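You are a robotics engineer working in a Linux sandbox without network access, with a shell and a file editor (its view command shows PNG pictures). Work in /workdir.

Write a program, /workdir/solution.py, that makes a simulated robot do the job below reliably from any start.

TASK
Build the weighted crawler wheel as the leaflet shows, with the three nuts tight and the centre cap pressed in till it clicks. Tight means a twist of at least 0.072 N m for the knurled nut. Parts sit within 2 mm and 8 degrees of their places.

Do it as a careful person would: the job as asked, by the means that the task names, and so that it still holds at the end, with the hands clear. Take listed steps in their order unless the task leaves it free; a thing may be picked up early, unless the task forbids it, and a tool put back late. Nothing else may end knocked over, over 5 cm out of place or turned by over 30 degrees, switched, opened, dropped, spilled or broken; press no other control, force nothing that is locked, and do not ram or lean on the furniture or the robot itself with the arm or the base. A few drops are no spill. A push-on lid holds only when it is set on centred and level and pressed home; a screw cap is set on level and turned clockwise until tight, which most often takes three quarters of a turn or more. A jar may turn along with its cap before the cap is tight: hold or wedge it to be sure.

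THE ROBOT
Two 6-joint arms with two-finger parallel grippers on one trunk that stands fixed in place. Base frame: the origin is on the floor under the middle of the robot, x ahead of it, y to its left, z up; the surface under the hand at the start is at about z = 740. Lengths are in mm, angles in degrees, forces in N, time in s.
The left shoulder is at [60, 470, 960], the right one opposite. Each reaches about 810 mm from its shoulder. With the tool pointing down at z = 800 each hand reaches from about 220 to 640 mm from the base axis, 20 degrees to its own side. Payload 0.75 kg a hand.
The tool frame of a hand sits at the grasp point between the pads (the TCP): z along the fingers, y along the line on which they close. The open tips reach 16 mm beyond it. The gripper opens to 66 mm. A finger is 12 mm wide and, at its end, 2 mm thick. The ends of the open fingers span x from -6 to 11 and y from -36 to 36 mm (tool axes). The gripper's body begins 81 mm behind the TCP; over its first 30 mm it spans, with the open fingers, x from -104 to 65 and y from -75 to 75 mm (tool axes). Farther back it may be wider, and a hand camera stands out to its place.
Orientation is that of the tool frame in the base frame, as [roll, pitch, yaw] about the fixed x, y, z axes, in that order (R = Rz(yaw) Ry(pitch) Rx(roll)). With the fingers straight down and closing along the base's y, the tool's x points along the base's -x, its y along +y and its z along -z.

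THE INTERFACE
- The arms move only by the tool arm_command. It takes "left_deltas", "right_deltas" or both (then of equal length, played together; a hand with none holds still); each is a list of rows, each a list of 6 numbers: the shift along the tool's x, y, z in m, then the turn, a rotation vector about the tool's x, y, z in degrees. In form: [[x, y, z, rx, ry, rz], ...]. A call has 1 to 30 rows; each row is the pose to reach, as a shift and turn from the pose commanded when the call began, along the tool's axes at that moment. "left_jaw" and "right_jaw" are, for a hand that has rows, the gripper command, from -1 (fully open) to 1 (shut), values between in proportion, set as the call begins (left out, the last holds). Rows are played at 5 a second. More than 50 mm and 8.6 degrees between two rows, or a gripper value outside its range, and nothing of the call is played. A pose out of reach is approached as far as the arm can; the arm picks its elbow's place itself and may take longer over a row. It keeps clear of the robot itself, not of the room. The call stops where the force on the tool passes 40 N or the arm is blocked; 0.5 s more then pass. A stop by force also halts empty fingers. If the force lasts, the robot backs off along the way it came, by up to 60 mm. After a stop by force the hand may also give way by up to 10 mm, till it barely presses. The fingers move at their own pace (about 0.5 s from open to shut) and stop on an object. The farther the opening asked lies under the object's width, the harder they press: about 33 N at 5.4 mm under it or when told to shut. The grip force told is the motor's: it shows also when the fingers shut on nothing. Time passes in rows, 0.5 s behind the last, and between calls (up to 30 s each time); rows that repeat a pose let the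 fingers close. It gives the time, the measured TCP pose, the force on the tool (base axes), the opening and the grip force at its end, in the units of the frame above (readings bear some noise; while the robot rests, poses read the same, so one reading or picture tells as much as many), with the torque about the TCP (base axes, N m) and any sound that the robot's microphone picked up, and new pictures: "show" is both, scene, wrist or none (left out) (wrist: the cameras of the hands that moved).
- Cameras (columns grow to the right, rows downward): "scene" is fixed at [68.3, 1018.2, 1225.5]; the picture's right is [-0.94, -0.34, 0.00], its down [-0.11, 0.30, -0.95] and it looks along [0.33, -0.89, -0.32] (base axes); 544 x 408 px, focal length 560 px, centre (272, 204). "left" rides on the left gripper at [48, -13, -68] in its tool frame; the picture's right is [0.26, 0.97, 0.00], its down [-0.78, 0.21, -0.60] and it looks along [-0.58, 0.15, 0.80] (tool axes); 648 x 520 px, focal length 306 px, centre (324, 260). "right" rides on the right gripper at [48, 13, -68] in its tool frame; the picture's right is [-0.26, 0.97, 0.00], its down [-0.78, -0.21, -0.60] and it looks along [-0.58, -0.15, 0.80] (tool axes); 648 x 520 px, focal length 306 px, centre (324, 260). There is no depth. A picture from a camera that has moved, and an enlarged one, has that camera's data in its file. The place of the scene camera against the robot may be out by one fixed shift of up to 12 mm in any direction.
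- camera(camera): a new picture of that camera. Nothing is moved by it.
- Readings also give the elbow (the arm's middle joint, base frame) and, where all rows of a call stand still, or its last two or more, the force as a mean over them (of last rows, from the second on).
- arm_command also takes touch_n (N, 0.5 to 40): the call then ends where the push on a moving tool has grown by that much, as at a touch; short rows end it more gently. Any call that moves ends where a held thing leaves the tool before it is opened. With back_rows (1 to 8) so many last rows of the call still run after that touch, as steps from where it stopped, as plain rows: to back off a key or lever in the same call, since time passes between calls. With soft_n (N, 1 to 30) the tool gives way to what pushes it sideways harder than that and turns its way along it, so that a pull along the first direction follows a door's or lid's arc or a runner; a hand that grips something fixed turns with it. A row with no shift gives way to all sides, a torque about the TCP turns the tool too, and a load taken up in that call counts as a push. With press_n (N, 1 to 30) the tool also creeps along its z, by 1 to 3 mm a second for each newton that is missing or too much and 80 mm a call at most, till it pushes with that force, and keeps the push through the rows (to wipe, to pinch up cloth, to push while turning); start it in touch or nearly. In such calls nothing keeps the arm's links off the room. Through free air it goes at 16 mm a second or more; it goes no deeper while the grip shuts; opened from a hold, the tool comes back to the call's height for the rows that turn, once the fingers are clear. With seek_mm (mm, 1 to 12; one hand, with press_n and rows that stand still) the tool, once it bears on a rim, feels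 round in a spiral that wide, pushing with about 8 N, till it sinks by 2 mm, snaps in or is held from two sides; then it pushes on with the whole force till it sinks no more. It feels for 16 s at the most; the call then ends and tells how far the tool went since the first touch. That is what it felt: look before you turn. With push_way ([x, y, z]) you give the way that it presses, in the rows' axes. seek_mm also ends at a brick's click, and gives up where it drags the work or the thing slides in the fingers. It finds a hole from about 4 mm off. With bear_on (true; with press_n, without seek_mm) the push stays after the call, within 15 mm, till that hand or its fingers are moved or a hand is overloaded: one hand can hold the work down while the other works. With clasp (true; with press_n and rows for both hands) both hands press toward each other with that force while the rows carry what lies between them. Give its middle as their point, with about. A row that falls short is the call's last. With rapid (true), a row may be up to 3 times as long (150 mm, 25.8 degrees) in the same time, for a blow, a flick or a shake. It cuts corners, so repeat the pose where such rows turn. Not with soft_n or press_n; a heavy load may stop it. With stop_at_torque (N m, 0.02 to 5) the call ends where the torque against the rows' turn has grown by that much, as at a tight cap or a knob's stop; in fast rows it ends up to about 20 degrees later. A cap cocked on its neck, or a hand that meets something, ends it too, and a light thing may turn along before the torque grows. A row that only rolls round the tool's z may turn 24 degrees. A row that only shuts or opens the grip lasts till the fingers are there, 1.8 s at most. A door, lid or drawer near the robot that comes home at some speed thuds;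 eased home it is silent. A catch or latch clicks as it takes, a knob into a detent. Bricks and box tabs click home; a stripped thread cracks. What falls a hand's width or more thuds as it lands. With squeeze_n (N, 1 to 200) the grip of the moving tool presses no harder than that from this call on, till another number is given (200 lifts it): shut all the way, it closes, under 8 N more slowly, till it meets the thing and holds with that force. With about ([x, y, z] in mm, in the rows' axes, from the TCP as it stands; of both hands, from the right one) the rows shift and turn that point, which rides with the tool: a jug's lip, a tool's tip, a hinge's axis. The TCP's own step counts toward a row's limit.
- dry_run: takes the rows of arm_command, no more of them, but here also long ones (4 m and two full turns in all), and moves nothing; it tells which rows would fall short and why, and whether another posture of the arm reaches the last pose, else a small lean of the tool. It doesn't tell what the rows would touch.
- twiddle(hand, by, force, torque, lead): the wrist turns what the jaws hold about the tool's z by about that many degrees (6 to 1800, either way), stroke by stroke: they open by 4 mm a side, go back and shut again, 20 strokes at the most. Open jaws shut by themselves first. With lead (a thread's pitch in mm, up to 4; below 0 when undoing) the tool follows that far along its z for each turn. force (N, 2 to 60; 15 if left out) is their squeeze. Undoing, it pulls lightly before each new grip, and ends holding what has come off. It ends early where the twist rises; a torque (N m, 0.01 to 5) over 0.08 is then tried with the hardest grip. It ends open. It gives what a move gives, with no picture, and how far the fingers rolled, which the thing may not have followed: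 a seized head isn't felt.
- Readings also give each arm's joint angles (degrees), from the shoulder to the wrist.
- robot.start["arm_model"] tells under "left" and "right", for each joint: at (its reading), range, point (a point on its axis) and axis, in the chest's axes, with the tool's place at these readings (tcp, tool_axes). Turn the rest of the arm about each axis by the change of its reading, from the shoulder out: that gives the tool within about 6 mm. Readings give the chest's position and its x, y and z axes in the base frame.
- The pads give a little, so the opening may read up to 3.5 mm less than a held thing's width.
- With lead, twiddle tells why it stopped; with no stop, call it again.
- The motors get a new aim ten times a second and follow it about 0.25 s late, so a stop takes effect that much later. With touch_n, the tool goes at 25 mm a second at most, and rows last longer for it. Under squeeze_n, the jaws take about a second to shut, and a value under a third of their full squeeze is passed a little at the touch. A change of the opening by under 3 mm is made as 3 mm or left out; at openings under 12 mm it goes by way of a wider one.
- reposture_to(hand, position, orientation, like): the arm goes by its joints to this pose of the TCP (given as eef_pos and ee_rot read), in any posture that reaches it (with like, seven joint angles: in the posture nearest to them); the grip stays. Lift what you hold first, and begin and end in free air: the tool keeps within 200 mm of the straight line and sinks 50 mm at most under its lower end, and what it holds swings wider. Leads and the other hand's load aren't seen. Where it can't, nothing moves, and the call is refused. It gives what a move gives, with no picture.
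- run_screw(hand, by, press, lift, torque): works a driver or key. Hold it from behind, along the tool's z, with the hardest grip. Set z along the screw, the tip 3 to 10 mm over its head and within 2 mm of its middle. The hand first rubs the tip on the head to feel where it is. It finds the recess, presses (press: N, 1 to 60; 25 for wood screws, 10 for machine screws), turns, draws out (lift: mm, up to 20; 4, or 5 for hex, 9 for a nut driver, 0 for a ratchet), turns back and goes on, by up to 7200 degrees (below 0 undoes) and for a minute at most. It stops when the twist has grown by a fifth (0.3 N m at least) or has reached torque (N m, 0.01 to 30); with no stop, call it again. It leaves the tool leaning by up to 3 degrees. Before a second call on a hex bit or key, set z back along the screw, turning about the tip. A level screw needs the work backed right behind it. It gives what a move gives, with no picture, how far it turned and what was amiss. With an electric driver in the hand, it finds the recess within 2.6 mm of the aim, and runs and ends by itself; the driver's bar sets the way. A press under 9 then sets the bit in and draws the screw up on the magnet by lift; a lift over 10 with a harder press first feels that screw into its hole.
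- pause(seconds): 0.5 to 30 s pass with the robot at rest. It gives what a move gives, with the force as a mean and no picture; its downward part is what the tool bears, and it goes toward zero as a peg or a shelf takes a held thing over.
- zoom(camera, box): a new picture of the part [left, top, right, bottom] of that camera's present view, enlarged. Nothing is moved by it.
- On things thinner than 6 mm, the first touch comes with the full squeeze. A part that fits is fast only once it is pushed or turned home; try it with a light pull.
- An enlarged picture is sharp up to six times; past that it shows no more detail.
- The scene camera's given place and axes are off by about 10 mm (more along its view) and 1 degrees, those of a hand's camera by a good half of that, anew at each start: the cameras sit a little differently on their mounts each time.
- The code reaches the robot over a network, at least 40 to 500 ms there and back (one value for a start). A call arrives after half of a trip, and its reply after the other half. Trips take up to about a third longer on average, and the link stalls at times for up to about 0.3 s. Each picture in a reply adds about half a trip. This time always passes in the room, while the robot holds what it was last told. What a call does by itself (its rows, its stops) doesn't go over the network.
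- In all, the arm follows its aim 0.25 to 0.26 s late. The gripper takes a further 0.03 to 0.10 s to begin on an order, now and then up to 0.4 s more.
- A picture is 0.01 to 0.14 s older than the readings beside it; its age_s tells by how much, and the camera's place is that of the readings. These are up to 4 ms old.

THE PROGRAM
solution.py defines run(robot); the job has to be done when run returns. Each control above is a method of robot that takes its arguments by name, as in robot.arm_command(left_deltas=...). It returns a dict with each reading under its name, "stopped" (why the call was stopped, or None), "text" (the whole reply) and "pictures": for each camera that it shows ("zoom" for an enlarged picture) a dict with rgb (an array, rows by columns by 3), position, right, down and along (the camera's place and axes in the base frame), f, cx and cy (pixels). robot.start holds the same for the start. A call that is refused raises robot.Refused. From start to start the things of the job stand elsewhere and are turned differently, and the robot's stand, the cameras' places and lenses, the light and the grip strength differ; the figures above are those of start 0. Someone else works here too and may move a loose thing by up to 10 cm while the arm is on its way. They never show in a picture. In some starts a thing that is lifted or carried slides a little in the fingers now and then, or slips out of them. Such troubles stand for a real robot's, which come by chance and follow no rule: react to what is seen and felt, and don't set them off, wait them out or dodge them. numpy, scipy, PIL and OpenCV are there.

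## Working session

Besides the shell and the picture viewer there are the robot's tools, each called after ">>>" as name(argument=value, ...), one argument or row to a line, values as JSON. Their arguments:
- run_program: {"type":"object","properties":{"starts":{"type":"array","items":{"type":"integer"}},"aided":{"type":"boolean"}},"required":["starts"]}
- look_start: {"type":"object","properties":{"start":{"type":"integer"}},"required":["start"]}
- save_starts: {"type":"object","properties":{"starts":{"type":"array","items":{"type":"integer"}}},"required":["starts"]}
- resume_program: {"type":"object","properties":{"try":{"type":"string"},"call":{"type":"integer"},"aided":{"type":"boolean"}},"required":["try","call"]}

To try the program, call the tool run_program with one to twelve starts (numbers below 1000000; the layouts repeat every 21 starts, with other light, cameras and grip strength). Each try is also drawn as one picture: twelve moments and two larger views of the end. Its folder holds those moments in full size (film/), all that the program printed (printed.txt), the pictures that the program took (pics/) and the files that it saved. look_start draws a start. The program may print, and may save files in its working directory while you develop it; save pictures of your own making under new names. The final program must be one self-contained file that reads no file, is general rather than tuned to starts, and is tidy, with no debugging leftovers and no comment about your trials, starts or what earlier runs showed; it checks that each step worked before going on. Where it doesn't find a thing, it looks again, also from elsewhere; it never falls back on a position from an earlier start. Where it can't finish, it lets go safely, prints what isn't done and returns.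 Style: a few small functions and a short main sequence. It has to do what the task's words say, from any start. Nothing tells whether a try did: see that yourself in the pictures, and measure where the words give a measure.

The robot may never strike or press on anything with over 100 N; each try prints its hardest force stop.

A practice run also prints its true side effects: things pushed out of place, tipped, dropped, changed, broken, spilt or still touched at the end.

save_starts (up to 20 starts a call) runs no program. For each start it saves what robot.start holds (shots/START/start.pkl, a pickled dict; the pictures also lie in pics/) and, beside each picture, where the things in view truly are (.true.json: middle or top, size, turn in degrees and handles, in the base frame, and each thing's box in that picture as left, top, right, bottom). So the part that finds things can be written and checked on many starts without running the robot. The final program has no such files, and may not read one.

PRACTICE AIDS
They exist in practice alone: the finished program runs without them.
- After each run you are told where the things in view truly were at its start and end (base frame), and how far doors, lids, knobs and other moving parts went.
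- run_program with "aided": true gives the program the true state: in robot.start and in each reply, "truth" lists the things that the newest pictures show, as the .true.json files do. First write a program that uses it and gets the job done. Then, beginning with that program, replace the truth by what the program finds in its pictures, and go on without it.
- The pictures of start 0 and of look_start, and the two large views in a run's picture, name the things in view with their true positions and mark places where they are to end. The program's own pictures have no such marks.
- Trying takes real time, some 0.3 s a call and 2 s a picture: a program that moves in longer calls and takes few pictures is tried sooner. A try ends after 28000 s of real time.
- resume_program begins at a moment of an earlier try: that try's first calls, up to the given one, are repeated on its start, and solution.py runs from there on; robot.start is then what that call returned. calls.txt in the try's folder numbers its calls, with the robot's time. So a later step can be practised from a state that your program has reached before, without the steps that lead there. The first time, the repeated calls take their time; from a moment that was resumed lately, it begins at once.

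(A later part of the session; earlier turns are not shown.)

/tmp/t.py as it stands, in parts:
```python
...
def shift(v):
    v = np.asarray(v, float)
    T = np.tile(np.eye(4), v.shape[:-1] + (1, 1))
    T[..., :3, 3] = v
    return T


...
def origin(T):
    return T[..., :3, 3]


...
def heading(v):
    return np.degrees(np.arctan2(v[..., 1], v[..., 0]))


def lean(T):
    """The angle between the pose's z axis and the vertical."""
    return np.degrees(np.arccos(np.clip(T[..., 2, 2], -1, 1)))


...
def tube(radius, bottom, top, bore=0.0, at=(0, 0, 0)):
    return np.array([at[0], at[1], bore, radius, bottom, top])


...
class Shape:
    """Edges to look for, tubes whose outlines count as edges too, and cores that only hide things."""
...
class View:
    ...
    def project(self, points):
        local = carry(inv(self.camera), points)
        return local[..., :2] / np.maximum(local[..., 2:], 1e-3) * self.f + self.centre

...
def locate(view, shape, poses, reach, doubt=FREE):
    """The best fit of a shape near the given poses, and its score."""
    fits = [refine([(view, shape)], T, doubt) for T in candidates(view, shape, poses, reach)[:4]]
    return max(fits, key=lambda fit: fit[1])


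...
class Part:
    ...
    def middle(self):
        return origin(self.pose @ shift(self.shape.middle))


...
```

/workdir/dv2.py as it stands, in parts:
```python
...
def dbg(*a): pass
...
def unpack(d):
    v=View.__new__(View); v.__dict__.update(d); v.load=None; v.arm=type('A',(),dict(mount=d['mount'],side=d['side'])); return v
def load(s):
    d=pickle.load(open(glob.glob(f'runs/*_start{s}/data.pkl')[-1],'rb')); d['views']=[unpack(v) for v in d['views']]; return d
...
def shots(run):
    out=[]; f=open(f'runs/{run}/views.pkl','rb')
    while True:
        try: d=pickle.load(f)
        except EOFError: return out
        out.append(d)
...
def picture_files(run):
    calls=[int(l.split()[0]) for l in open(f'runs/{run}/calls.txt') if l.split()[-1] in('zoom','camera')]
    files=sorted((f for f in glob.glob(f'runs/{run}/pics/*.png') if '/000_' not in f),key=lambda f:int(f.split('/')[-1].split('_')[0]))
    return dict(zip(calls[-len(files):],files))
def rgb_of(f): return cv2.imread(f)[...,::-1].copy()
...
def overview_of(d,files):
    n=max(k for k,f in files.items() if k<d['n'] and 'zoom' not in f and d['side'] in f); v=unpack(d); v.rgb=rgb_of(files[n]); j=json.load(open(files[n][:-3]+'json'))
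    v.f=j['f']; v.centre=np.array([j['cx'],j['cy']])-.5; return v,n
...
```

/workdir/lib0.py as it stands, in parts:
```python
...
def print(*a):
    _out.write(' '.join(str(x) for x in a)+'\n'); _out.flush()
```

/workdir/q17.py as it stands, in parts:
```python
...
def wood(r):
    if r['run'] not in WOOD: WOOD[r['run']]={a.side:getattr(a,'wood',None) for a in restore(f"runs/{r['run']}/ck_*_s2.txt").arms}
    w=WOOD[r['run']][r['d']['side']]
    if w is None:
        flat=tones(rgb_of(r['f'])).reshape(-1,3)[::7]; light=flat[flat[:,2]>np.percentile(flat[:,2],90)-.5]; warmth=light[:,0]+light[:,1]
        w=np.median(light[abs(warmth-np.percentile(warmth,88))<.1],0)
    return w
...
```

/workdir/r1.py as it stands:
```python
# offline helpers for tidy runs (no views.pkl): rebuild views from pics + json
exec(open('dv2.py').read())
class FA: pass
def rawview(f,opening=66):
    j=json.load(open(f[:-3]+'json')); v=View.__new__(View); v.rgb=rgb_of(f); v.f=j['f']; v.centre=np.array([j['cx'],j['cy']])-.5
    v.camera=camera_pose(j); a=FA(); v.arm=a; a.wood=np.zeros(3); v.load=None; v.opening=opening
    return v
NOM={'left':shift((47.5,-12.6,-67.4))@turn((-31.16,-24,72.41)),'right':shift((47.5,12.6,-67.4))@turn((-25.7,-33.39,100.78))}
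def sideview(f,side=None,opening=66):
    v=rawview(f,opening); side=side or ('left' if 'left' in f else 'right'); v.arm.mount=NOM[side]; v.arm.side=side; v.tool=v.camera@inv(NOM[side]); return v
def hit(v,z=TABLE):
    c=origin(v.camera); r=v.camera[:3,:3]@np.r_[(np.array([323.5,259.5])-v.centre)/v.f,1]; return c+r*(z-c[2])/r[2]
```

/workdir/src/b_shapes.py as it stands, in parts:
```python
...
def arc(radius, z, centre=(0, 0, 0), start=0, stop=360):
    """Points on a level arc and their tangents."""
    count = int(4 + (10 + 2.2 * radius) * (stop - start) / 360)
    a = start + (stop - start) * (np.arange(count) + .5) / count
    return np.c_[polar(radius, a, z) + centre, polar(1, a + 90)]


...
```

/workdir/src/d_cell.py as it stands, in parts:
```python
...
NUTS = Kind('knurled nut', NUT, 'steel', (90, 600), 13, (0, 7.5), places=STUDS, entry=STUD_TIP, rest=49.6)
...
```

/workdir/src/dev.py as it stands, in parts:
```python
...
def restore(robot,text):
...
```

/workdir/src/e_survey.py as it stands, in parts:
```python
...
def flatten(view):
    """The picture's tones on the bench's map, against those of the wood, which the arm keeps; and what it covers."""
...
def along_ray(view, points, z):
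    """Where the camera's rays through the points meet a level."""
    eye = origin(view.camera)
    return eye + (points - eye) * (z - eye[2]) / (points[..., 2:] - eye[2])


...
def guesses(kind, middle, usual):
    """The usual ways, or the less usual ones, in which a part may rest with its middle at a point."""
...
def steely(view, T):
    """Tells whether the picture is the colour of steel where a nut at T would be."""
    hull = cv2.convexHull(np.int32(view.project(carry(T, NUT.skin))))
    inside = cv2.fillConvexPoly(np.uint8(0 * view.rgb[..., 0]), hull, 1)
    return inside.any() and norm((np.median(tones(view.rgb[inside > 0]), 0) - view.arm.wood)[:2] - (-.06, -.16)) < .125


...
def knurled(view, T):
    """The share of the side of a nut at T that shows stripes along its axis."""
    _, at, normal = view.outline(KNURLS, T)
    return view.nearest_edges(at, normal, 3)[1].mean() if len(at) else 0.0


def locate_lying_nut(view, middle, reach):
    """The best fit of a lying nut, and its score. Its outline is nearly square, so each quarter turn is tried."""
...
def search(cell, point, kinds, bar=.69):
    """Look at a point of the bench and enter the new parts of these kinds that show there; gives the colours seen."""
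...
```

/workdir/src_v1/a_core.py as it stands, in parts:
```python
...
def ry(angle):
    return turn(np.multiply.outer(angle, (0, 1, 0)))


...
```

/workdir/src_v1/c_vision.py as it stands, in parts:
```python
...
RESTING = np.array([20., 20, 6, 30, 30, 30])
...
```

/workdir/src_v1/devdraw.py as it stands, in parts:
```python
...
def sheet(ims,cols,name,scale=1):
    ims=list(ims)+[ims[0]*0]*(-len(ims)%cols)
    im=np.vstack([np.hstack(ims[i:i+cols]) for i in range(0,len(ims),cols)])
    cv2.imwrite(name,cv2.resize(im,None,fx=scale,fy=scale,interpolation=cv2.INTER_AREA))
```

```bash
cd /workdir; grep '^\[' runs/038_start164/dbg.txt | awk -F'[][ ]' '$2>=425 && $2<=470' | grep -v descend | cut -c1-200; echo; grep '^\[' runs/038_start148/dbg.txt | awk -F'[][ ]' '$2>=385 && $2<=412' | grep -v descend| cut -c1-200
```

```text
[425 930s c51]    observe knurled nut right 0.00 -0.62 [310.92  -2.62 796.65] [-14.35 -14.06   6.22] 89.06 T [362.0, -14.0, 787.0] d53 tilt 160 yaw -43.0
[426 930s c51]    observe knurled nut right 0.00 -0.57 [337.92   5.43 793.73] [ -2.85 -15.15   3.31] 86.46 T [362.0, -14.0, 787.0] d32 tilt 160 yaw -43.0
[427 930s c52]    observe knurled nut right 0.00 -0.50 [342.9   19.25 783.34] [-13.38 -10.47  -0.62] 92.49 T [362.0, -14.0, 787.0] d39 tilt 160 yaw -43.0
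[428 930s c53]    observe knurled nut right 0.00 -0.3006951 [290.4  -37.08 778.41] [ 2.52 -5.61 -0.32] 91.03 T [362.0, -14.0, 787.0] d76 tilt 160 yaw -43.0
[429 930s c54]    observe knurled nut right 0.00 -0.61 [310.28  -9.28 787.48] [ 6.89 13.06  3.52] 91.74 T [362.0, -14.0, 787.0] d52 tilt 160 yaw -43.0
[430 930s c54]    observe knurled nut right 0.00 -0.64 [310.63 -12.62 798.88] [-8.26  0.58  8.46] 92.41 T [362.0, -14.0, 787.0] d53 tilt 160 yaw -43.0
[431 930s c55]    observe knurled nut right 0.00 -0.38929996 [336.7    3.12 794.24] [2.3  7.18 3.82] 93.28 T [362.0, -14.0, 787.0] d31 tilt 160 yaw -43.0
[432 930s c56]    observe knurled nut right 0.00 -0.62 [357.21  -0.44 791.  ] [ 7.3  -5.52  0.58] 94.35 T [362.0, -14.0, 787.0] d15 tilt 160 yaw -43.0
[433 930s c57]    observe knurled nut right 0.00 -0.59 [356.8   -5.32 798.23] [ -8.61 -19.53  14.26] 97.93 T [362.0, -14.0, 787.0] d15 tilt 160 yaw -43.0
[434 930s c58]    observe knurled nut right 0.00 -0.089924544 [371.67   4.94 778.67] [ -9.25 -18.42  -0.07] 77.52 T [362.0, -14.0, 787.0] d23 tilt 160 yaw -43.0
[435 930s c58]    observe knurled nut right 0.00 -0.59 [314.56 -22.14 780.62] [ 2.04 15.7  -3.34] 89.72 T [362.0, -14.0, 787.0] d49 tilt 160 yaw -43.0
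[436 930s c59]    observe knurled nut right 0.00 -0.58 [313.51 -23.41 793.4 ] [-14.52   5.3    2.98] 85.16 T [362.0, -14.0, 787.0] d50 tilt 160 yaw -43.0
[437 930s c60]    observe knurled nut right 0.00 -0.61 [349.27 -24.83 798.63] [ 5.73 -5.26  8.21] 93.29 T [362.0, -14.0, 787.0] d20 tilt 160 yaw -43.0
[438 930s c60]    observe knurled nut right 0.00 0.85 [368.56 -17.88 784.63] [ 9.51 -7.45 -5.79] 162.60 T [362.0, -14.0, 787.0] d8 tilt 160 yaw -43.0
[439 930s c61]    observe knurled nut right 0.00 0.86 [369.21 -17.01 781.36] [ -5.35 -15.71  -2.61] 162.48 T [362.0, -14.0, 787.0] d10 tilt 160 yaw -43.0
[440 930s c61]    observe knurled nut right 0.00 -0.32470927 [339.89 -59.96 775.62] [18.23 -6.61 -3.11] 93.59 T [362.0, -14.0, 787.0] d52 tilt 160 yaw -43.0
[441 930s c62]    observe knurled nut right 0.00 -0.57 [346.07 -29.69 786.6 ] [ 8.9  14.52  2.64] 87.24 T [362.0, -14.0, 787.0] d22 tilt 160 yaw -43.0
[442 930s c63]    observe knurled nut right 0.00 0.76 [367.88 -19.03 784.85] [15.2  16.05  0.89] 12.48 T [362.0, -14.0, 787.0] d8 tilt 160 yaw -43.0
[443 930s c63]    observe knurled nut right 0.00 0.73 [368.45 -18.17 781.09] [ 0.27  7.77 -2.87] 13.57 T [362.0, -14.0, 787.0] d10 tilt 160 yaw -43.0
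[444 930s c63]    observe knurled nut right 0.00 -0.6632154 [365.2  -21.34 796.62] [-18.49  -4.54  17.88] 86.95 T [362.0, -14.0, 787.0] d13 tilt 160 yaw -43.0
[445 930s c64]    observe knurled nut right 0.00 -0.35875347 [351.11 -56.72 775.12] [-10.71  -6.13  -3.61] 88.93 T [362.0, -14.0, 787.0] d46 tilt 160 yaw -43.0
[445 930s c64] grip for knurled nut right 275.71 direct False tilt 28.48 [  46.64   54.48   57.62   27.27   76.12 -117.52]
[447 964s c65]    observe knurled nut right 0.00 0.90 [368.34 -18.42 786.46] [-0.22 -0.54  1.82] 159.91 T [362.0, -14.0, 787.0] d8 tilt 160 yaw -43.0
[447 964s c65] grip for knurled nut right 248.70 direct False tilt 34.91 [  45.26   61.64   45.82   30.65   87.78 -115.4 ]
[453 977s c65]    shut 11.20
[454 979s c65] put [ 477.42 -402.69  746.5 ] 90.00 [ 23.48  47.85  84.41 -30.6   73.15 -37.05]
[456 985s c65]    grip 0.90 11.20 [2.74 0.26 6.1 ] [ 1.83  0.16 -2.85] [ 0.54 -3.45 -1.23]
[457 989s c65]    down [1.36 1.48 6.24]
[458 990s c65]    opened 20.50
[459 993s c66] grip for knurled nut right 94.53 direct False tilt 44.63 [-11.56  38.86 109.94  61.83  52.36  42.79]
[462 1001s c66]    observe knurled nut right 0.00 0.94393474 [ 476.14 -406.52  747.18] [-1.26  0.01 -5.59] 89.20 T [475.0, -403.0, 746.0] d4 tilt 90 yaw 166.0
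[462 1001s c66] grip for knurled nut right 90.80 direct False tilt 44.20 [-11.44  39.57 109.79  61.67  51.92  42.28]
[465 1008s c66]    shut 11.00
[466 1011s c66] put [ 404. -468.  740.] 0.00 [ 14.71  47.25  90.4  -23.91  83.84 160.99]
[468 1016s c66]    grip 0.91 11.00 [ 9.39 -0.11 18.74] [ 1.73  0.03 -0.27] [ 0.22 -0.39 -0.38]
[469 1020s c66]    down [-0.94 -0.69  1.8 ]
[470 1022s c66]    opened 20.00

[385 780s c56]    observe knurled nut left 0.00 -0.07476914 [313.22 -15.38 803.62] [-16.63  -0.54  12.3 ] 92.96 T [282.0, -3.0, 788.0] d37 tilt 175 yaw -125.0
[386 780s c57]    observe knurled nut left 0.00 -0.57 [317.92 -17.85 798.35] [-13.82  14.88  13.35] 95.58 T [282.0, -3.0, 788.0] d40 tilt 175 yaw -125.0
[387 780s c58]    observe knurled nut left 0.00 -0.13297123 [326.64 -33.84 784.62] [-6.99 16.79  4.75] 77.45 T [282.0, -3.0, 788.0] d54 tilt 175 yaw -125.0
[388 780s c59]    observe knurled nut left 0.00 -0.41843387 [296.27  48.59 782.61] [-10.02  11.62  -2.4 ] 91.90 T [282.0, -3.0, 788.0] d54 tilt 175 yaw -125.0
[389 780s c59]    observe knurled nut left 0.00 -0.51 [317.99  27.72 805.15] [ 9.81  8.65 13.83] 94.09 T [282.0, -3.0, 788.0] d50 tilt 175 yaw -125.0
[390 780s c60]    observe knurled nut left 0.00 -0.61 [302.8   -3.52 796.46] [-7.26 -4.7   5.14] 93.68 T [282.0, -3.0, 788.0] d22 tilt 175 yaw -125.0
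[391 780s c61]    observe knurled nut left 0.00 -0.65 [302.52  -3.02 798.15] [-9.43 13.7   6.83] 95.33 T [282.0, -3.0, 788.0] d23 tilt 175 yaw -125.0
[392 780s c62]    observe knurled nut left 0.00 -0.06514016 [301.77 -22.35 787.01] [-12.07  12.28   2.  ] 89.81 T [282.0, -3.0, 788.0] d28 tilt 175 yaw -125.0
[393 780s c63]    observe knurled nut left 0.00 -0.3984308 [296.92  48.8  776.71] [ 8.54 13.72 -3.15] 91.95 T [282.0, -3.0, 788.0] d55 tilt 175 yaw -125.0
[394 780s c63]    observe knurled nut left 0.00 -0.58 [303.43  10.09 790.87] [13.16 -7.09  5.86] 97.14 T [282.0, -3.0, 788.0] d25 tilt 175 yaw -125.0
[395 780s c64]    observe knurled nut left 0.00 0.88 [284.61  -6.12 786.43] [-7.55 -5.41  1.42] 172.70 T [282.0, -3.0, 788.0] d4 tilt 175 yaw -125.0
[396 780s c65]    observe knurled nut left 0.00 0.93 [284.71  -6.07 786.71] [-9.34 12.54  1.7 ] 172.32 T [282.0, -3.0, 788.0] d4 tilt 175 yaw -125.0
[397 780s c66]    observe knurled nut left 0.00 -0.13929787 [303.06 -23.25 786.99] [ 7.12 13.26  1.98] 90.78 T [282.0, -3.0, 788.0] d29 tilt 175 yaw -125.0
[398 780s c67]    observe knurled nut left 0.00 0.90 [285.22  -7.85 780.84] [10.95 -5.25  0.97] 175.24 T [282.0, -3.0, 788.0] d9 tilt 175 yaw -125.0
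[398 780s c67] grip for knurled nut left 273.99 direct False tilt 38.82 [-51.28  58.69  54.08 -32.6   86.81 -68.24]
[400 816s c68]    observe knurled nut left 0.00 0.85 [284.58  -6.17 789.15] [-0.03 -0.05  2.72] 3.36 T [282.0, -3.0, 788.0] d4 tilt 175 yaw -125.0
[400 816s c68] grip for knurled nut left -37.57 direct True tilt 0.00 [ -64.78   44.91   70.79    2.82   65.41 -112.53]
[402 820s c68]    observe knurled nut left 0.00 0.74 [283.69  -6.82 786.59] [-0.89 -0.65 -2.56] 4.56 T [282.0, -3.0, 788.0] d4 tilt 175 yaw -125.0
[402 820s c68] grip for knurled nut left -36.91 direct True tilt 0.00 [-64.88  45.37  70.44   2.82  65.3  -98.34]
[405 826s c68]    shut 11.20
[408 831s c68]    grip 0.67 11.20 [ 1.43  0.21 20.93] [-2.41  0.22 -0.06] [ -0.36 -10.34  -0.2 ]
[409 831s c69]    wheel 7 0.72 [327.51   1.26 740.14] 0.48 [-0.45 -1.8   0.4 ] [-0.55  0.23  1.16]
[410 834s c69]    over [ 1.05  1.06 53.43]
[411 836s c69]    peck [ 0.06 -0.81 48.6 ] [-0.9, 2.1, -1.1]
```

```bash
cd /workdir; cat > u1.py <<'EOF'
exec(open('r1.py').read())
import re,sys
rows=[]
for run in sorted(glob.glob('runs/03[058]_*')):
    run=run[5:]
    L=open(f'runs/{run}/dbg.txt').read().split('\n'); S={}
    for d in shots(run): S[d['n']]=d
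    F=picture_files(run)
    cks=sorted(glob.glob(f'runs/{run}/ck_*_s2.txt'))
    if not cks: continue
    c=restore(cks[0]); wood={a.side:getattr(a,'wood',None) for a in c.arms}
    for l in L:
        m=re.match(r'\[(\d+) .*observe knurled nut (\w+) \S+ (\S+) \[(.*?)\] \[(.*?)\] (\S+) T (?:none|\[(.*)\] d(\d+) tilt (\d+) yaw (\S+))',l)
        if not m or int(m[1]) not in S or run=='030_start124' and int(m[1])>700: continue
        if not m[7]: continue
        d=S[int(m[1])]
        g=np.array(m[4].split(),float)-np.array(m[5].split(),float); tr=np.array(eval(m[7]))
        if norm((tr-g)[:2])>20: continue
        w=wood[m[2]]
        if w is None: o,_=overview_of(d,F); flatten(o); w=o.arm.wood
        rows.append(dict(run=run,n=int(m[1]),d=d,file=F[d['n']],wood=w,guess=g,truth=tr,tilt=int(m[9]),yaw=float(m[10]),score=float(m[3]),lean=float(m[6]),seen=np.array(m[4].split(),float)))
pickle.dump(rows,open('nutviews.pkl','wb'))
import collections
print(len(rows),collections.Counter((r['tilt']//20*20,norm(origin(r['d']['camera'])-r['guess'])>250) for r in rows))
EOF
python u1.py
cat > u2.py <<'EOF'
exec(open('r1.py').read())
rows=pickle.load(open('nutviews.pkl','rb'))
def V(r):
    v=unpack(r['d']); v.rgb=rgb_of(r['file']); v.arm.wood=r['wood']; return v
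def crop(r,size=200):
    v=V(r); p=v.project(r['seen'][None])[0]; k=v.f/norm(origin(v.camera)-r['seen'])*13
    M=np.array([[size/2/k,0,size/2-p[0]*size/2/k],[0,size/2/k,size/2-p[1]*size/2/k]])
    im=cv2.warpAffine((255*(v.rgb/255.)**.7).astype(np.uint8)[...,::-1],M,(size,size),flags=cv2.INTER_CUBIC)
    cv2.putText(im,'%s %d t%d'%(r['run'][-3:],r['n'],r['tilt']),(2,12),0,.42,(0,255,0),1); return im
EOF
cat > u3.py <<'EOF'
exec(open('u2.py').read())
near=[r for r in rows if norm(origin(r['d']['camera'])-r['guess'])<250 and r['score']>.6]
a=[r for r in near if r['tilt']>150]; b=[r for r in near if r['tilt']<15]
print(len(a),len(b))
sheet([crop(r) for r in a[:18]]+[crop(r) for r in b[::max(1,len(b)//12)][:12]],6,'v/a.png')
EOF
python u3.py
```

```text
530 Counter({(0, np.True_): 174, (0, np.False_): 105, (60, np.True_): 65, (80, np.False_): 57, (180, np.True_): 50, (80, np.True_): 20, (160, np.True_): 13, (180, np.False_): 12, (60, np.False_): 8, (140, np.True_): 8, (160, np.False_): 7, (100, np.True_): 4, (40, np.True_): 3, (140, np.False_): 3, (100, np.False_): 1})
19 103
```

View /workdir/v/a.png

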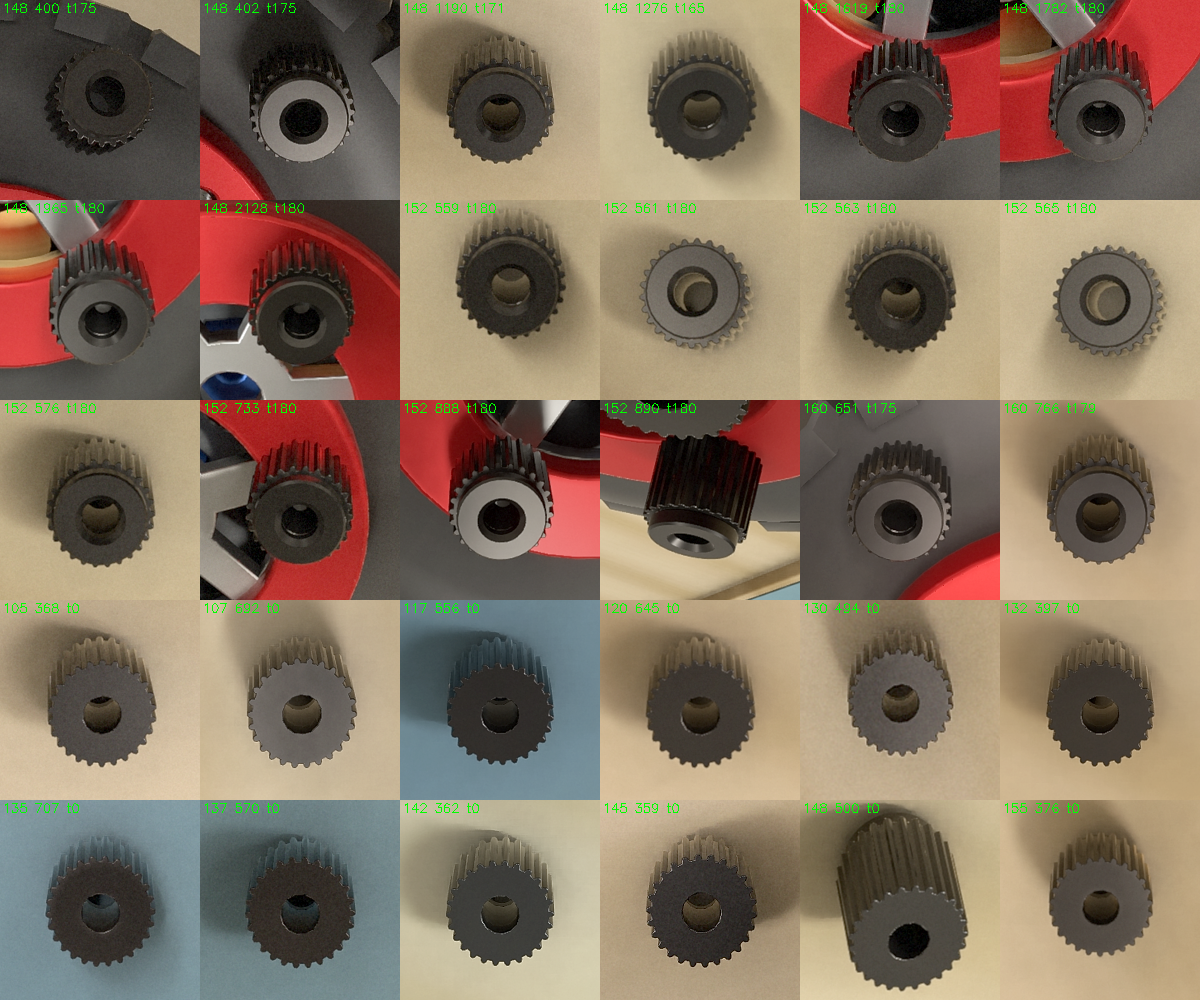

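```bash
cd /workdir; cat > u4.py <<'EOF'
exec(open('u2.py').read())
import sys
if sys.argv[1]=='1':
    NUT = Shape([arc(5.9, 2), arc(5.9, 11), arc(5.3, 0), arc(3, 0), arc(2.2, .8), arc(2.2, 11)], [tube(6.5, 2, 11)], [tube(5.3, 0, 2, 3)]); NUTS.shape=NUT
out=[]
for r in rows:
    if 25<r['tilt']<150: continue
    far=norm(origin(r['d']['camera'])-r['guess'])>250
    if r['tilt']<25 and far and r['n']%3: continue
    v=V(r); middle=r['guess']
    T,score=locate(v,NUT,guesses(NUTS,middle,True),14,RESTING)
    m=along_ray(v,origin(T@shift(NUT.middle)),middle[2])
    f=[locate(v,NUT,(shift(m)@ry(a)@shift(-NUT.middle))[None],4,RESTING) for a in (0,180)]
    out.append((r['run'],r['n'],far,r['tilt'],score,lean(T),f[0][1],lean(f[0][0]),f[1][1],lean(f[1][0]),origin(f[1][0]@shift(NUT.middle))[2]-r['truth'][2]))
pickle.dump(out,open('u4_%s.pkl'%sys.argv[1],'wb'))
for far in (0,1):
  for inv_ in (0,1):
    o=[x for x in out if x[2]==far and (x[3]>90)==inv_ and max(x[4],x[6],x[8])>.65]
    d=np.array([x[8]-max(x[6],x[4] if x[5]<90 else 0) for x in o]); print('far',far,'inverted',inv_,len(o),np.percentile(d,(0,5,25,50,75,95,100)))
for x in out:
    if not x[2] and x[3]>90: print(x[0][-3:],x[1],x[3],np.array(x[4:]))
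EOF
(python u4.py 0 > u4_0.txt &); python u4.py 1 > u4_1.txt; sleep 5; head -4 u4_0.txt; cat u4_1.txt
```

```text
far 0 inverted 0 103 [-0.64 -0.44 -0.38 -0.35 -0.28 -0.18 -0.04]
far 0 inverted 1 18 [-0.17 -0.13 -0.    0.05  0.1   0.24  0.32]
far 1 inverted 0 51 [-0.54 -0.47 -0.4  -0.35 -0.3  -0.25  0.02]
far 1 inverted 1 37 [-0.41 -0.08 -0.05 -0.02  0.08  0.12  0.18]
far 0 inverted 0 101 [-0.56 -0.43 -0.38 -0.34 -0.27 -0.17 -0.06]
far 0 inverted 1 18 [-0.1  -0.08 -0.02  0.01  0.06  0.15  0.18]
far 1 inverted 0 50 [-0.43 -0.41 -0.37 -0.32 -0.27 -0.18  0.03]
far 1 inverted 1 38 [-0.19 -0.09 -0.04 -0.01  0.06  0.09  0.12]
148 400 175 [  0.51  89.34   0.28  20.61   0.21 171.59  -1.14]
148 402 175 [  0.84   6.57   0.84   6.57   0.94 175.11  -0.37]
148 1190 171 [  0.78   1.77   0.78   1.83   0.8  176.77   0.57]
148 1276 165 [  0.79   8.7    0.79   8.64   0.78 175.32   0.31]
148 1619 180 [  0.86   3.75   0.77   1.93   0.84 179.35   0.11]
148 1782 180 [  0.8    0.14   0.74   6.67   0.78 176.85   0.96]
148 1965 180 [  0.78   2.44   0.77   2.55   0.84 179.84  -0.07]
148 2128 180 [  0.74   6.98   0.74   6.98   0.86 179.34  -0.16]
152 559 180 [  0.75   9.14   0.66   7.22   0.7  169.61   5.12]
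152 561 180 [  0.8    7.88   0.62  19.69   0.8  178.1   -0.62]
152 563 180 [  0.6   88.89   0.81   3.42   0.73 167.87  -3.32]
152 565 180 [  0.71  13.61   0.71   5.63   0.77 166.93  -1.54]
152 576 180 [  0.71   7.18   0.7    7.22   0.72 175.95  -1.48]
152 733 180 [  0.82   6.24   0.8    0.96   0.84 179.85   0.53]
152 888 180 [  0.78   2.2    0.69  10.57   0.92 178.6    1.09]
152 890 180 [  0.69  89.44   0.55   3.18   0.86 178.67  -0.57]
160 651 175 [  0.86   8.1    0.87   8.11   0.92 175.63   0.69]
160 766 179 [  0.85   3.53   0.85   3.76   0.84 178.95  -2.22]
164 447 160 [  0.67  86.86   0.55   7.44   0.57 174.98  -0.89]
```

```bash
cd /workdir; cat > u5.py <<'EOF'
exec(open('u2.py').read())
out=pickle.load(open('u4_0.pkl','rb'))
bad=[]
for x in out:
    d=x[8]-max(x[6],x[4] if x[5]<90 else 0)
    if max(x[4],x[6],x[8])>.55 and (x[3]<90 and d>-.21 or x[3]>90 and not x[2] and d<-.03): print(x[0][-3:],x[1],x[2],x[3],np.array(x[4:]),round(d,2)); bad.append([r for r in rows if (r['run'],r['n'])==x[:2]][0])
sheet([crop(r) for r in bad[:18]],6,'v/a.png')
EOF
python u5.py
```

```text
107 389 False 0 [  0.57  18.2    0.71  16.63   0.53 165.     7.52] -0.18
108 376 False 0 [  0.67   9.95   0.67  10.18   0.47 165.16  12.8 ] -0.2
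130 500 False 0 [  0.69  27.66   0.56  20.18   0.58 169.67   9.08] -0.12
130 720 False 0 [  0.7   11.92   0.68  15.58   0.6  162.93   6.6 ] -0.11
133 613 False 0 [  0.66  14.88   0.68  14.79   0.48 170.67   3.73] -0.21
136 599 False 0 [  0.64   8.35   0.71  10.06   0.57 178.06   3.46] -0.14
140 604 False 0 [  0.66  12.66   0.69  11.13   0.65 175.03  17.44] -0.04
146 373 False 0 [  0.61  10.49   0.44  18.39   0.45 168.63   7.13] -0.16
148 993 True 0 [  0.64  94.48   0.58  13.32   0.56 174.85   5.92] -0.01
148 1395 True 0 [  0.68  90.49   0.62  11.65   0.61 167.77   0.02] -0.01
152 559 False 180 [  0.66   8.74   0.76  13.32   0.67 174.09   0.94] -0.09
152 563 False 180 [  0.6   88.89   0.81   3.42   0.76 165.01  -3.24] -0.04
152 639 True 0 [  0.58  84.54   0.55   7.02   0.56 169.21  -6.25] -0.02
152 672 True 0 [  0.67 102.47   0.44  13.11   0.46 160.49  -4.53] 0.02
152 733 False 180 [  0.82   6.25   0.82   6.24   0.7  175.09  -0.08] -0.12
155 498 False 0 [  0.67  15.57   0.69  15.14   0.54 166.56   8.68] -0.15
160 642 True 0 [  0.6   95.41   0.36  12.44   0.44 161.91  -4.16] 0.08
164 447 False 160 [  0.62  92.56   0.7   10.39   0.53 176.49  -2.7 ] -0.17
```

View /workdir/v/a.png

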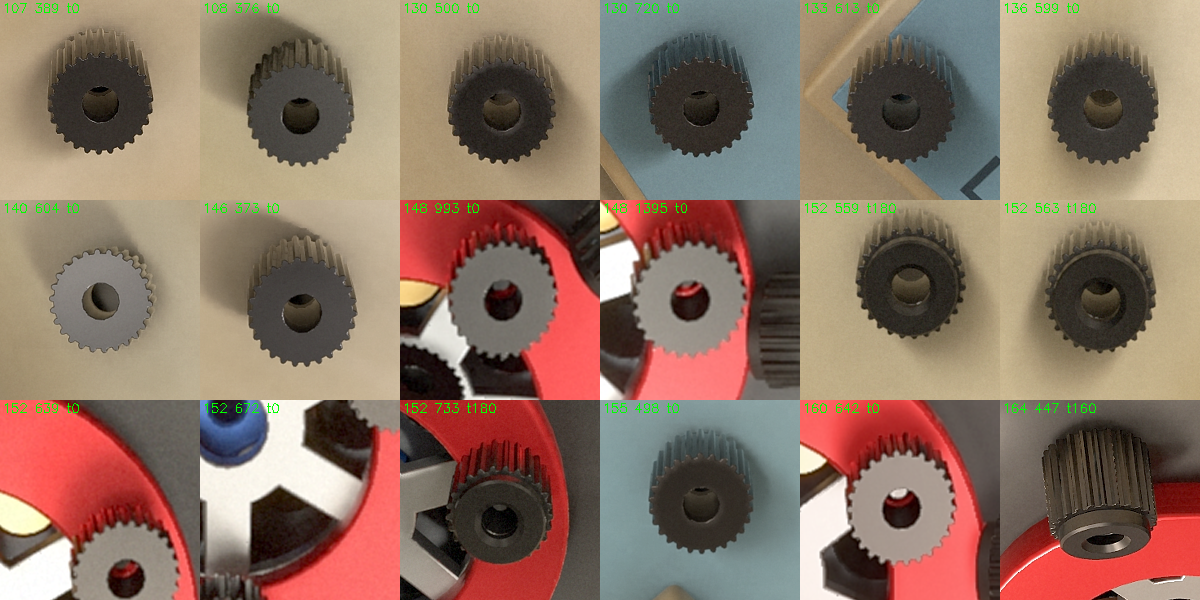

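```bash
cd /workdir; cat > u6.py <<'EOF'
import pickle,numpy as np,re,glob
np.set_printoptions(precision=2,suppress=True,linewidth=200)
out=pickle.load(open('u4_0.pkl','rb'))
for far in (0,1):
  for iv in (0,1):
    o=[x for x in out if x[2]==far and (x[3]>90)==iv and x[4]>.55 and x[5]<45]
    print(far,iv,len(o),'rival',np.sort([x[8] for x in o])[[0,1,2,3,-4,-3,-2,-1]],'flagged',sum(x[8]>max(.66,x[4]-.15) for x in o))
seq=[]
for f in glob.glob('runs/03[058]_*/dbg.txt'):
    cur=[]
    for l in open(f):
        m=re.search(r'descend \[(.*)\]',l)
        if m: cur.append(np.array(m[1].split(),float))
        elif l.startswith('[') and '#' not in l and cur: seq.append((f,l,cur)); cur=[]
print(len(seq),np.bincount([len(s[2]) for s in seq]))
z=np.array([s[2][0][2] for s in seq]); print(np.percentile(z,(0,1,10,50,90,99,99.5,100)))
for f,l,c in seq:
    if max(x[2] for x in c)>3: print(f[5:17],[round(x[2],1) for x in c],l[:70].strip())
EOF
python u6.py
```

```text
0 0 102 rival [0.32 0.35 0.37 0.38 0.6  0.62 0.63 0.65] flagged 0
0 1 15 rival [0.67 0.7  0.77 0.8  0.88 0.93 0.94 0.96] flagged 15
1 0 45 rival [0.37 0.44 0.45 0.47 0.58 0.59 0.59 0.61] flagged 0
1 1 33 rival [0.76 0.79 0.79 0.79 0.89 0.9  0.9  0.9 ] flagged 33
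1313 [  0 888 271  96  58]
[-4.14 -2.65 -1.26  0.02  1.32  3.57  4.52 16.6 ]
030_start110 [np.float64(5.4), np.float64(1.6), np.float64(-0.5)] [341 650s c32]    shut 9.50
030_start110 [np.float64(3.0), np.float64(1.1)] [471 892s c40]    shut 9.50
030_start113 [np.float64(-1.1), np.float64(-5.0), np.float64(4.9), np.float64(0.4)] [163 350s c17]    shut 11.00
030_start113 [np.float64(4.1), np.float64(-3.5), np.float64(3.5), np.float64(-3.2)] [183 390s c19]    shut 9.50
038_start160 [np.float64(3.4), np.float64(1.4)] [735 1588s c193]    shut 11.50
030_start124 [np.float64(4.7), np.float64(4.2), np.float64(4.2), np.float64(3.9)] [678 1540s c72]    shut 10.50
030_start106 [np.float64(16.6), np.float64(16.7), np.float64(16.7), np.float64(16.8)] [352 719s c36]    shut 10.80
038_start148 [np.float64(4.6), np.float64(4.4), np.float64(4.5), np.float64(4.2)] [307 619s c34]    shut 10.40
035_start145 [np.float64(-3.0), np.float64(-3.1), np.float64(2.9), np.float64(3.1)] [414 891s c46]    stroke 8.30 False 240.35 11.30 [-2.57 -0.28 51.05] [
035_start145 [np.float64(2.8), np.float64(3.1), np.float64(0.4)] [480 1092s c51]    stroke 3 True 57.65 11.40 [-0.94 -1.63 48.92] [2.6,
038_start152 [np.float64(-1.7), np.float64(-3.2), np.float64(2.2), np.float64(3.9)] [199 390s c25]    shut 10.80
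038_start152 [np.float64(4.4), np.float64(-0.5)] [213 416s c26]    shut 10.80
038_start152 [np.float64(6.8), np.float64(-4.6), np.float64(3.1), np.float64(-0.8)] [328 629s c35]    shut 30.40
038_start152 [np.float64(6.4), np.float64(6.4)] [570 1153s c74] !!!! TROUBLE the right arm was stopped (stopped in row
035_start135 [np.float64(3.4), np.float64(1.2), np.float64(-0.0)] [495 1057s c49]    stroke 3 True 68.87 11.40 [ 4.71 -0.68 47.42] [3.7,
030_start105 [np.float64(3.6), np.float64(-3.7), np.float64(0.8)] [264 584s c27]    shut 9.50
030_start105 [np.float64(-1.3), np.float64(5.2), np.float64(-1.0)] [301 664s c30]    shut 9.50
035_start136 [np.float64(3.1), np.float64(-0.1)] [344 696s c44]    shut 11.70
035_start140 [np.float64(4.3), np.float64(0.5)] [119 221s c21]    shut 54.20
038_start164 [np.float64(1.9), np.float64(4.4), np.float64(1.8), np.float64(1.9)] [453 977s c65]    shut 11.20
035_start144 [np.float64(3.0), np.float64(-0.5)] [108 175s c22]    shut 54.50
035_start144 [np.float64(-0.8), np.float64(1.9), np.float64(-2.0), np.float64(3.5)] [201 400s c28]    shut 9.60
035_start144 [np.float64(3.0), np.float64(-0.8)] [219 434s c30]    shut 9.60
035_start144 [np.float64(-0.9), np.float64(-2.4), np.float64(3.7), np.float64(-4.1)] [233 463s c30]    shut 9.60
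035_start142 [np.float64(4.8), np.float64(-0.2)] [167 315s c25]    shut 10.90
035_start142 [np.float64(-2.1), np.float64(-1.9), np.float64(-3.3), np.float64(3.3)] [966 2316s c95]    stroke 3 False 89.69 11.40 [-1.37 -0.98 46.88] [0.3
035_start133 [np.float64(-2.2), np.float64(-2.5), np.float64(3.4), np.float64(-1.1)] [683 1570s c66]    stroke 8.30 False 240.02 11.60 [-0.08  1.27 49.15]
035_start131 [np.float64(3.2), np.float64(-1.5), np.float64(2.5), np.float64(-2.2)] [169 338s c23]    shut 11.00
035_start131 [np.float64(3.2), np.float64(-2.9), np.float64(-1.1)] [188 372s c24]    shut 9.50
035_start131 [np.float64(-3.2), np.float64(3.5), np.float64(0.7)] [237 466s c28]    shut 9.50
030_start118 [np.float64(3.1), np.float64(-0.8)] [232 422s c24]    shut 9.40
030_start118 [np.float64(3.2), np.float64(-1.4)] [330 605s c32]    shut 54.00
035_start132 [np.float64(4.0), np.float64(-1.1)] [278 546s c31]    shut 9.50
035_start132 [np.float64(1.3), np.float64(3.8), np.float64(-1.9), np.float64(-1.7)] [403 776s c43]    shut 11.30
035_start132 [np.float64(4.4), np.float64(-1.7), np.float64(-0.8)] [424 824s c44]    stroke 8.30 False 240.31 11.10 [ 2.96 -0.28 49.24] [
035_start132 [np.float64(4.4), np.float64(-1.2)] [445 883s c46]    stroke 8.30 False 240.23 11.20 [ 0.39  0.09 48.48] [
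035_start132 [np.float64(1.6), np.float64(-3.0), np.float64(3.0), np.float64(-0.7)] [463 932s c47]    stroke 8.30 False 240.45 11.20 [ 1.86 -0.17 48.71] [
```

```bash
cd /workdir; cat > u7.py <<'EOF'
exec(open('u2.py').read())
sel=[r for r in rows if 40<r['tilt']<150 and r['truth'][2]>775 and norm(origin(r['d']['camera'])-r['guess'])<250]
ims=[]
for r in sel:
    v=V(r); middle=r['guess']
    T,s=locate(v,NUT,guesses(NUTS,middle,True),14,RESTING)
    T2,s2=locate(v,NUT,guesses(NUTS,middle,False),14,RESTING)
    T3,s3=locate_lying_nut(v,middle,14)
    def D(T,s): return '%.2f k%.2f st%d lean %3.0f hd %4.0f dz %4.1f'%(s,knurled(v,T),steely(v,T),lean(T),heading(T[:,2]),origin(T@shift(NUT.middle))[2]-r['truth'][2])
    print(r['run'][-3:],r['n'],r['tilt'],r['yaw'],'%.2f'%r['score'],'|',D(T,s),'|',D(T2,s2),'|',D(T3,s3))
    ims.append(crop(r))
sheet(ims,6,'v/a.png')
EOF
python u7.py
```

```text
148 907 65 74.0 -0.30 | 0.57 k0.51 st0 lean  89 hd  116 dz -2.2 | 0.71 k0.98 st1 lean  62 hd -154 dz  1.9 | 0.30 k0.48 st0 lean  89 hd  116 dz -1.7
148 910 65 74.0 -0.55 | 0.56 k0.76 st0 lean  94 hd  152 dz  0.7 | 0.65 k0.61 st1 lean 113 hd -135 dz  0.5 | 0.62 k1.00 st1 lean  80 hd -154 dz  0.5
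148 1093 65 74.0 -0.31 | 0.54 k0.47 st0 lean  87 hd  -61 dz  0.2 | 0.70 k0.99 st1 lean  62 hd -154 dz  1.8 | 0.16 k0.62 st0 lean  97 hd   35 dz -6.8
148 1096 65 74.0 0.65 | 0.50 k0.61 st1 lean  87 hd  135 dz -1.6 | 0.70 k1.00 st1 lean  62 hd -152 dz  2.5 | 0.65 k0.97 st1 lean  83 hd -155 dz  0.5
148 1262 110 -151.0 0.58 | 0.59 k0.50 st1 lean  90 hd   36 dz -4.1 | 0.73 k0.99 st1 lean 112 hd  126 dz -9.8 | 0.55 k0.97 st1 lean  94 hd  -56 dz -4.2
148 1456 147 8.0 0.80 | 0.80 k0.97 st1 lean  22 hd -126 dz -8.3 | 0.63 k0.77 st1 lean  52 hd  -83 dz -4.4 | 0.35 k0.45 st0 lean  95 hd  157 dz -2.4
148 1460 147 8.0 0.72 | 0.52 k0.29 st0 lean  93 hd  -32 dz -4.6 | 0.71 k0.98 st1 lean  37 hd -107 dz -1.5 | 0.21 k0.52 st0 lean  86 hd -112 dz -9.1
148 1462 147 8.0 0.74 | 0.49 k0.63 st0 lean  87 hd  157 dz -0.2 | 0.74 k0.97 st1 lean  24 hd  -99 dz -1.4 | 0.39 k0.76 st0 lean  84 hd  -91 dz -0.3
152 534 95 -18.0 0.84 | 0.84 k0.61 st1 lean  96 hd  -19 dz -5.0 | 0.77 k0.62 st1 lean  77 hd  159 dz -6.0 | 0.84 k0.97 st1 lean  96 hd   70 dz -1.1
152 537 95 -18.0 0.63 | 0.77 k0.69 st1 lean  89 hd  160 dz -0.1 | 0.65 k0.69 st1 lean 107 hd  -30 dz  0.8 | 0.63 k1.00 st1 lean  87 hd   70 dz  0.1
160 434 70 -67.0 -0.04 | 0.55 k0.82 st1 lean  81 hd -116 dz -8.8 | 0.84 k1.00 st1 lean  68 hd   61 dz -0.3 | 0.48 k0.87 st1 lean  82 hd -113 dz -0.8
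160 436 70 -67.0 -0.48 | 0.85 k1.00 st1 lean  72 hd   66 dz -1.7 | 0.67 k0.60 st1 lean  69 hd   95 dz  0.4 | 0.34 k0.58 st1 lean  84 hd  -24 dz -1.6
160 729 70 53.0 -0.51 | 0.71 k0.62 st1 lean  92 hd   92 dz  6.7 | 0.88 k0.93 st1 lean  70 hd    2 dz  0.5 | 0.51 k0.84 st1 lean  89 hd -179 dz  6.2
160 731 70 53.0 0.65 | 0.88 k1.00 st1 lean  69 hd    4 dz -0.1 | 0.93 k1.00 st1 lean  69 hd    3 dz  0.6 | 0.64 k1.00 st1 lean  64 hd    8 dz  0.7
```

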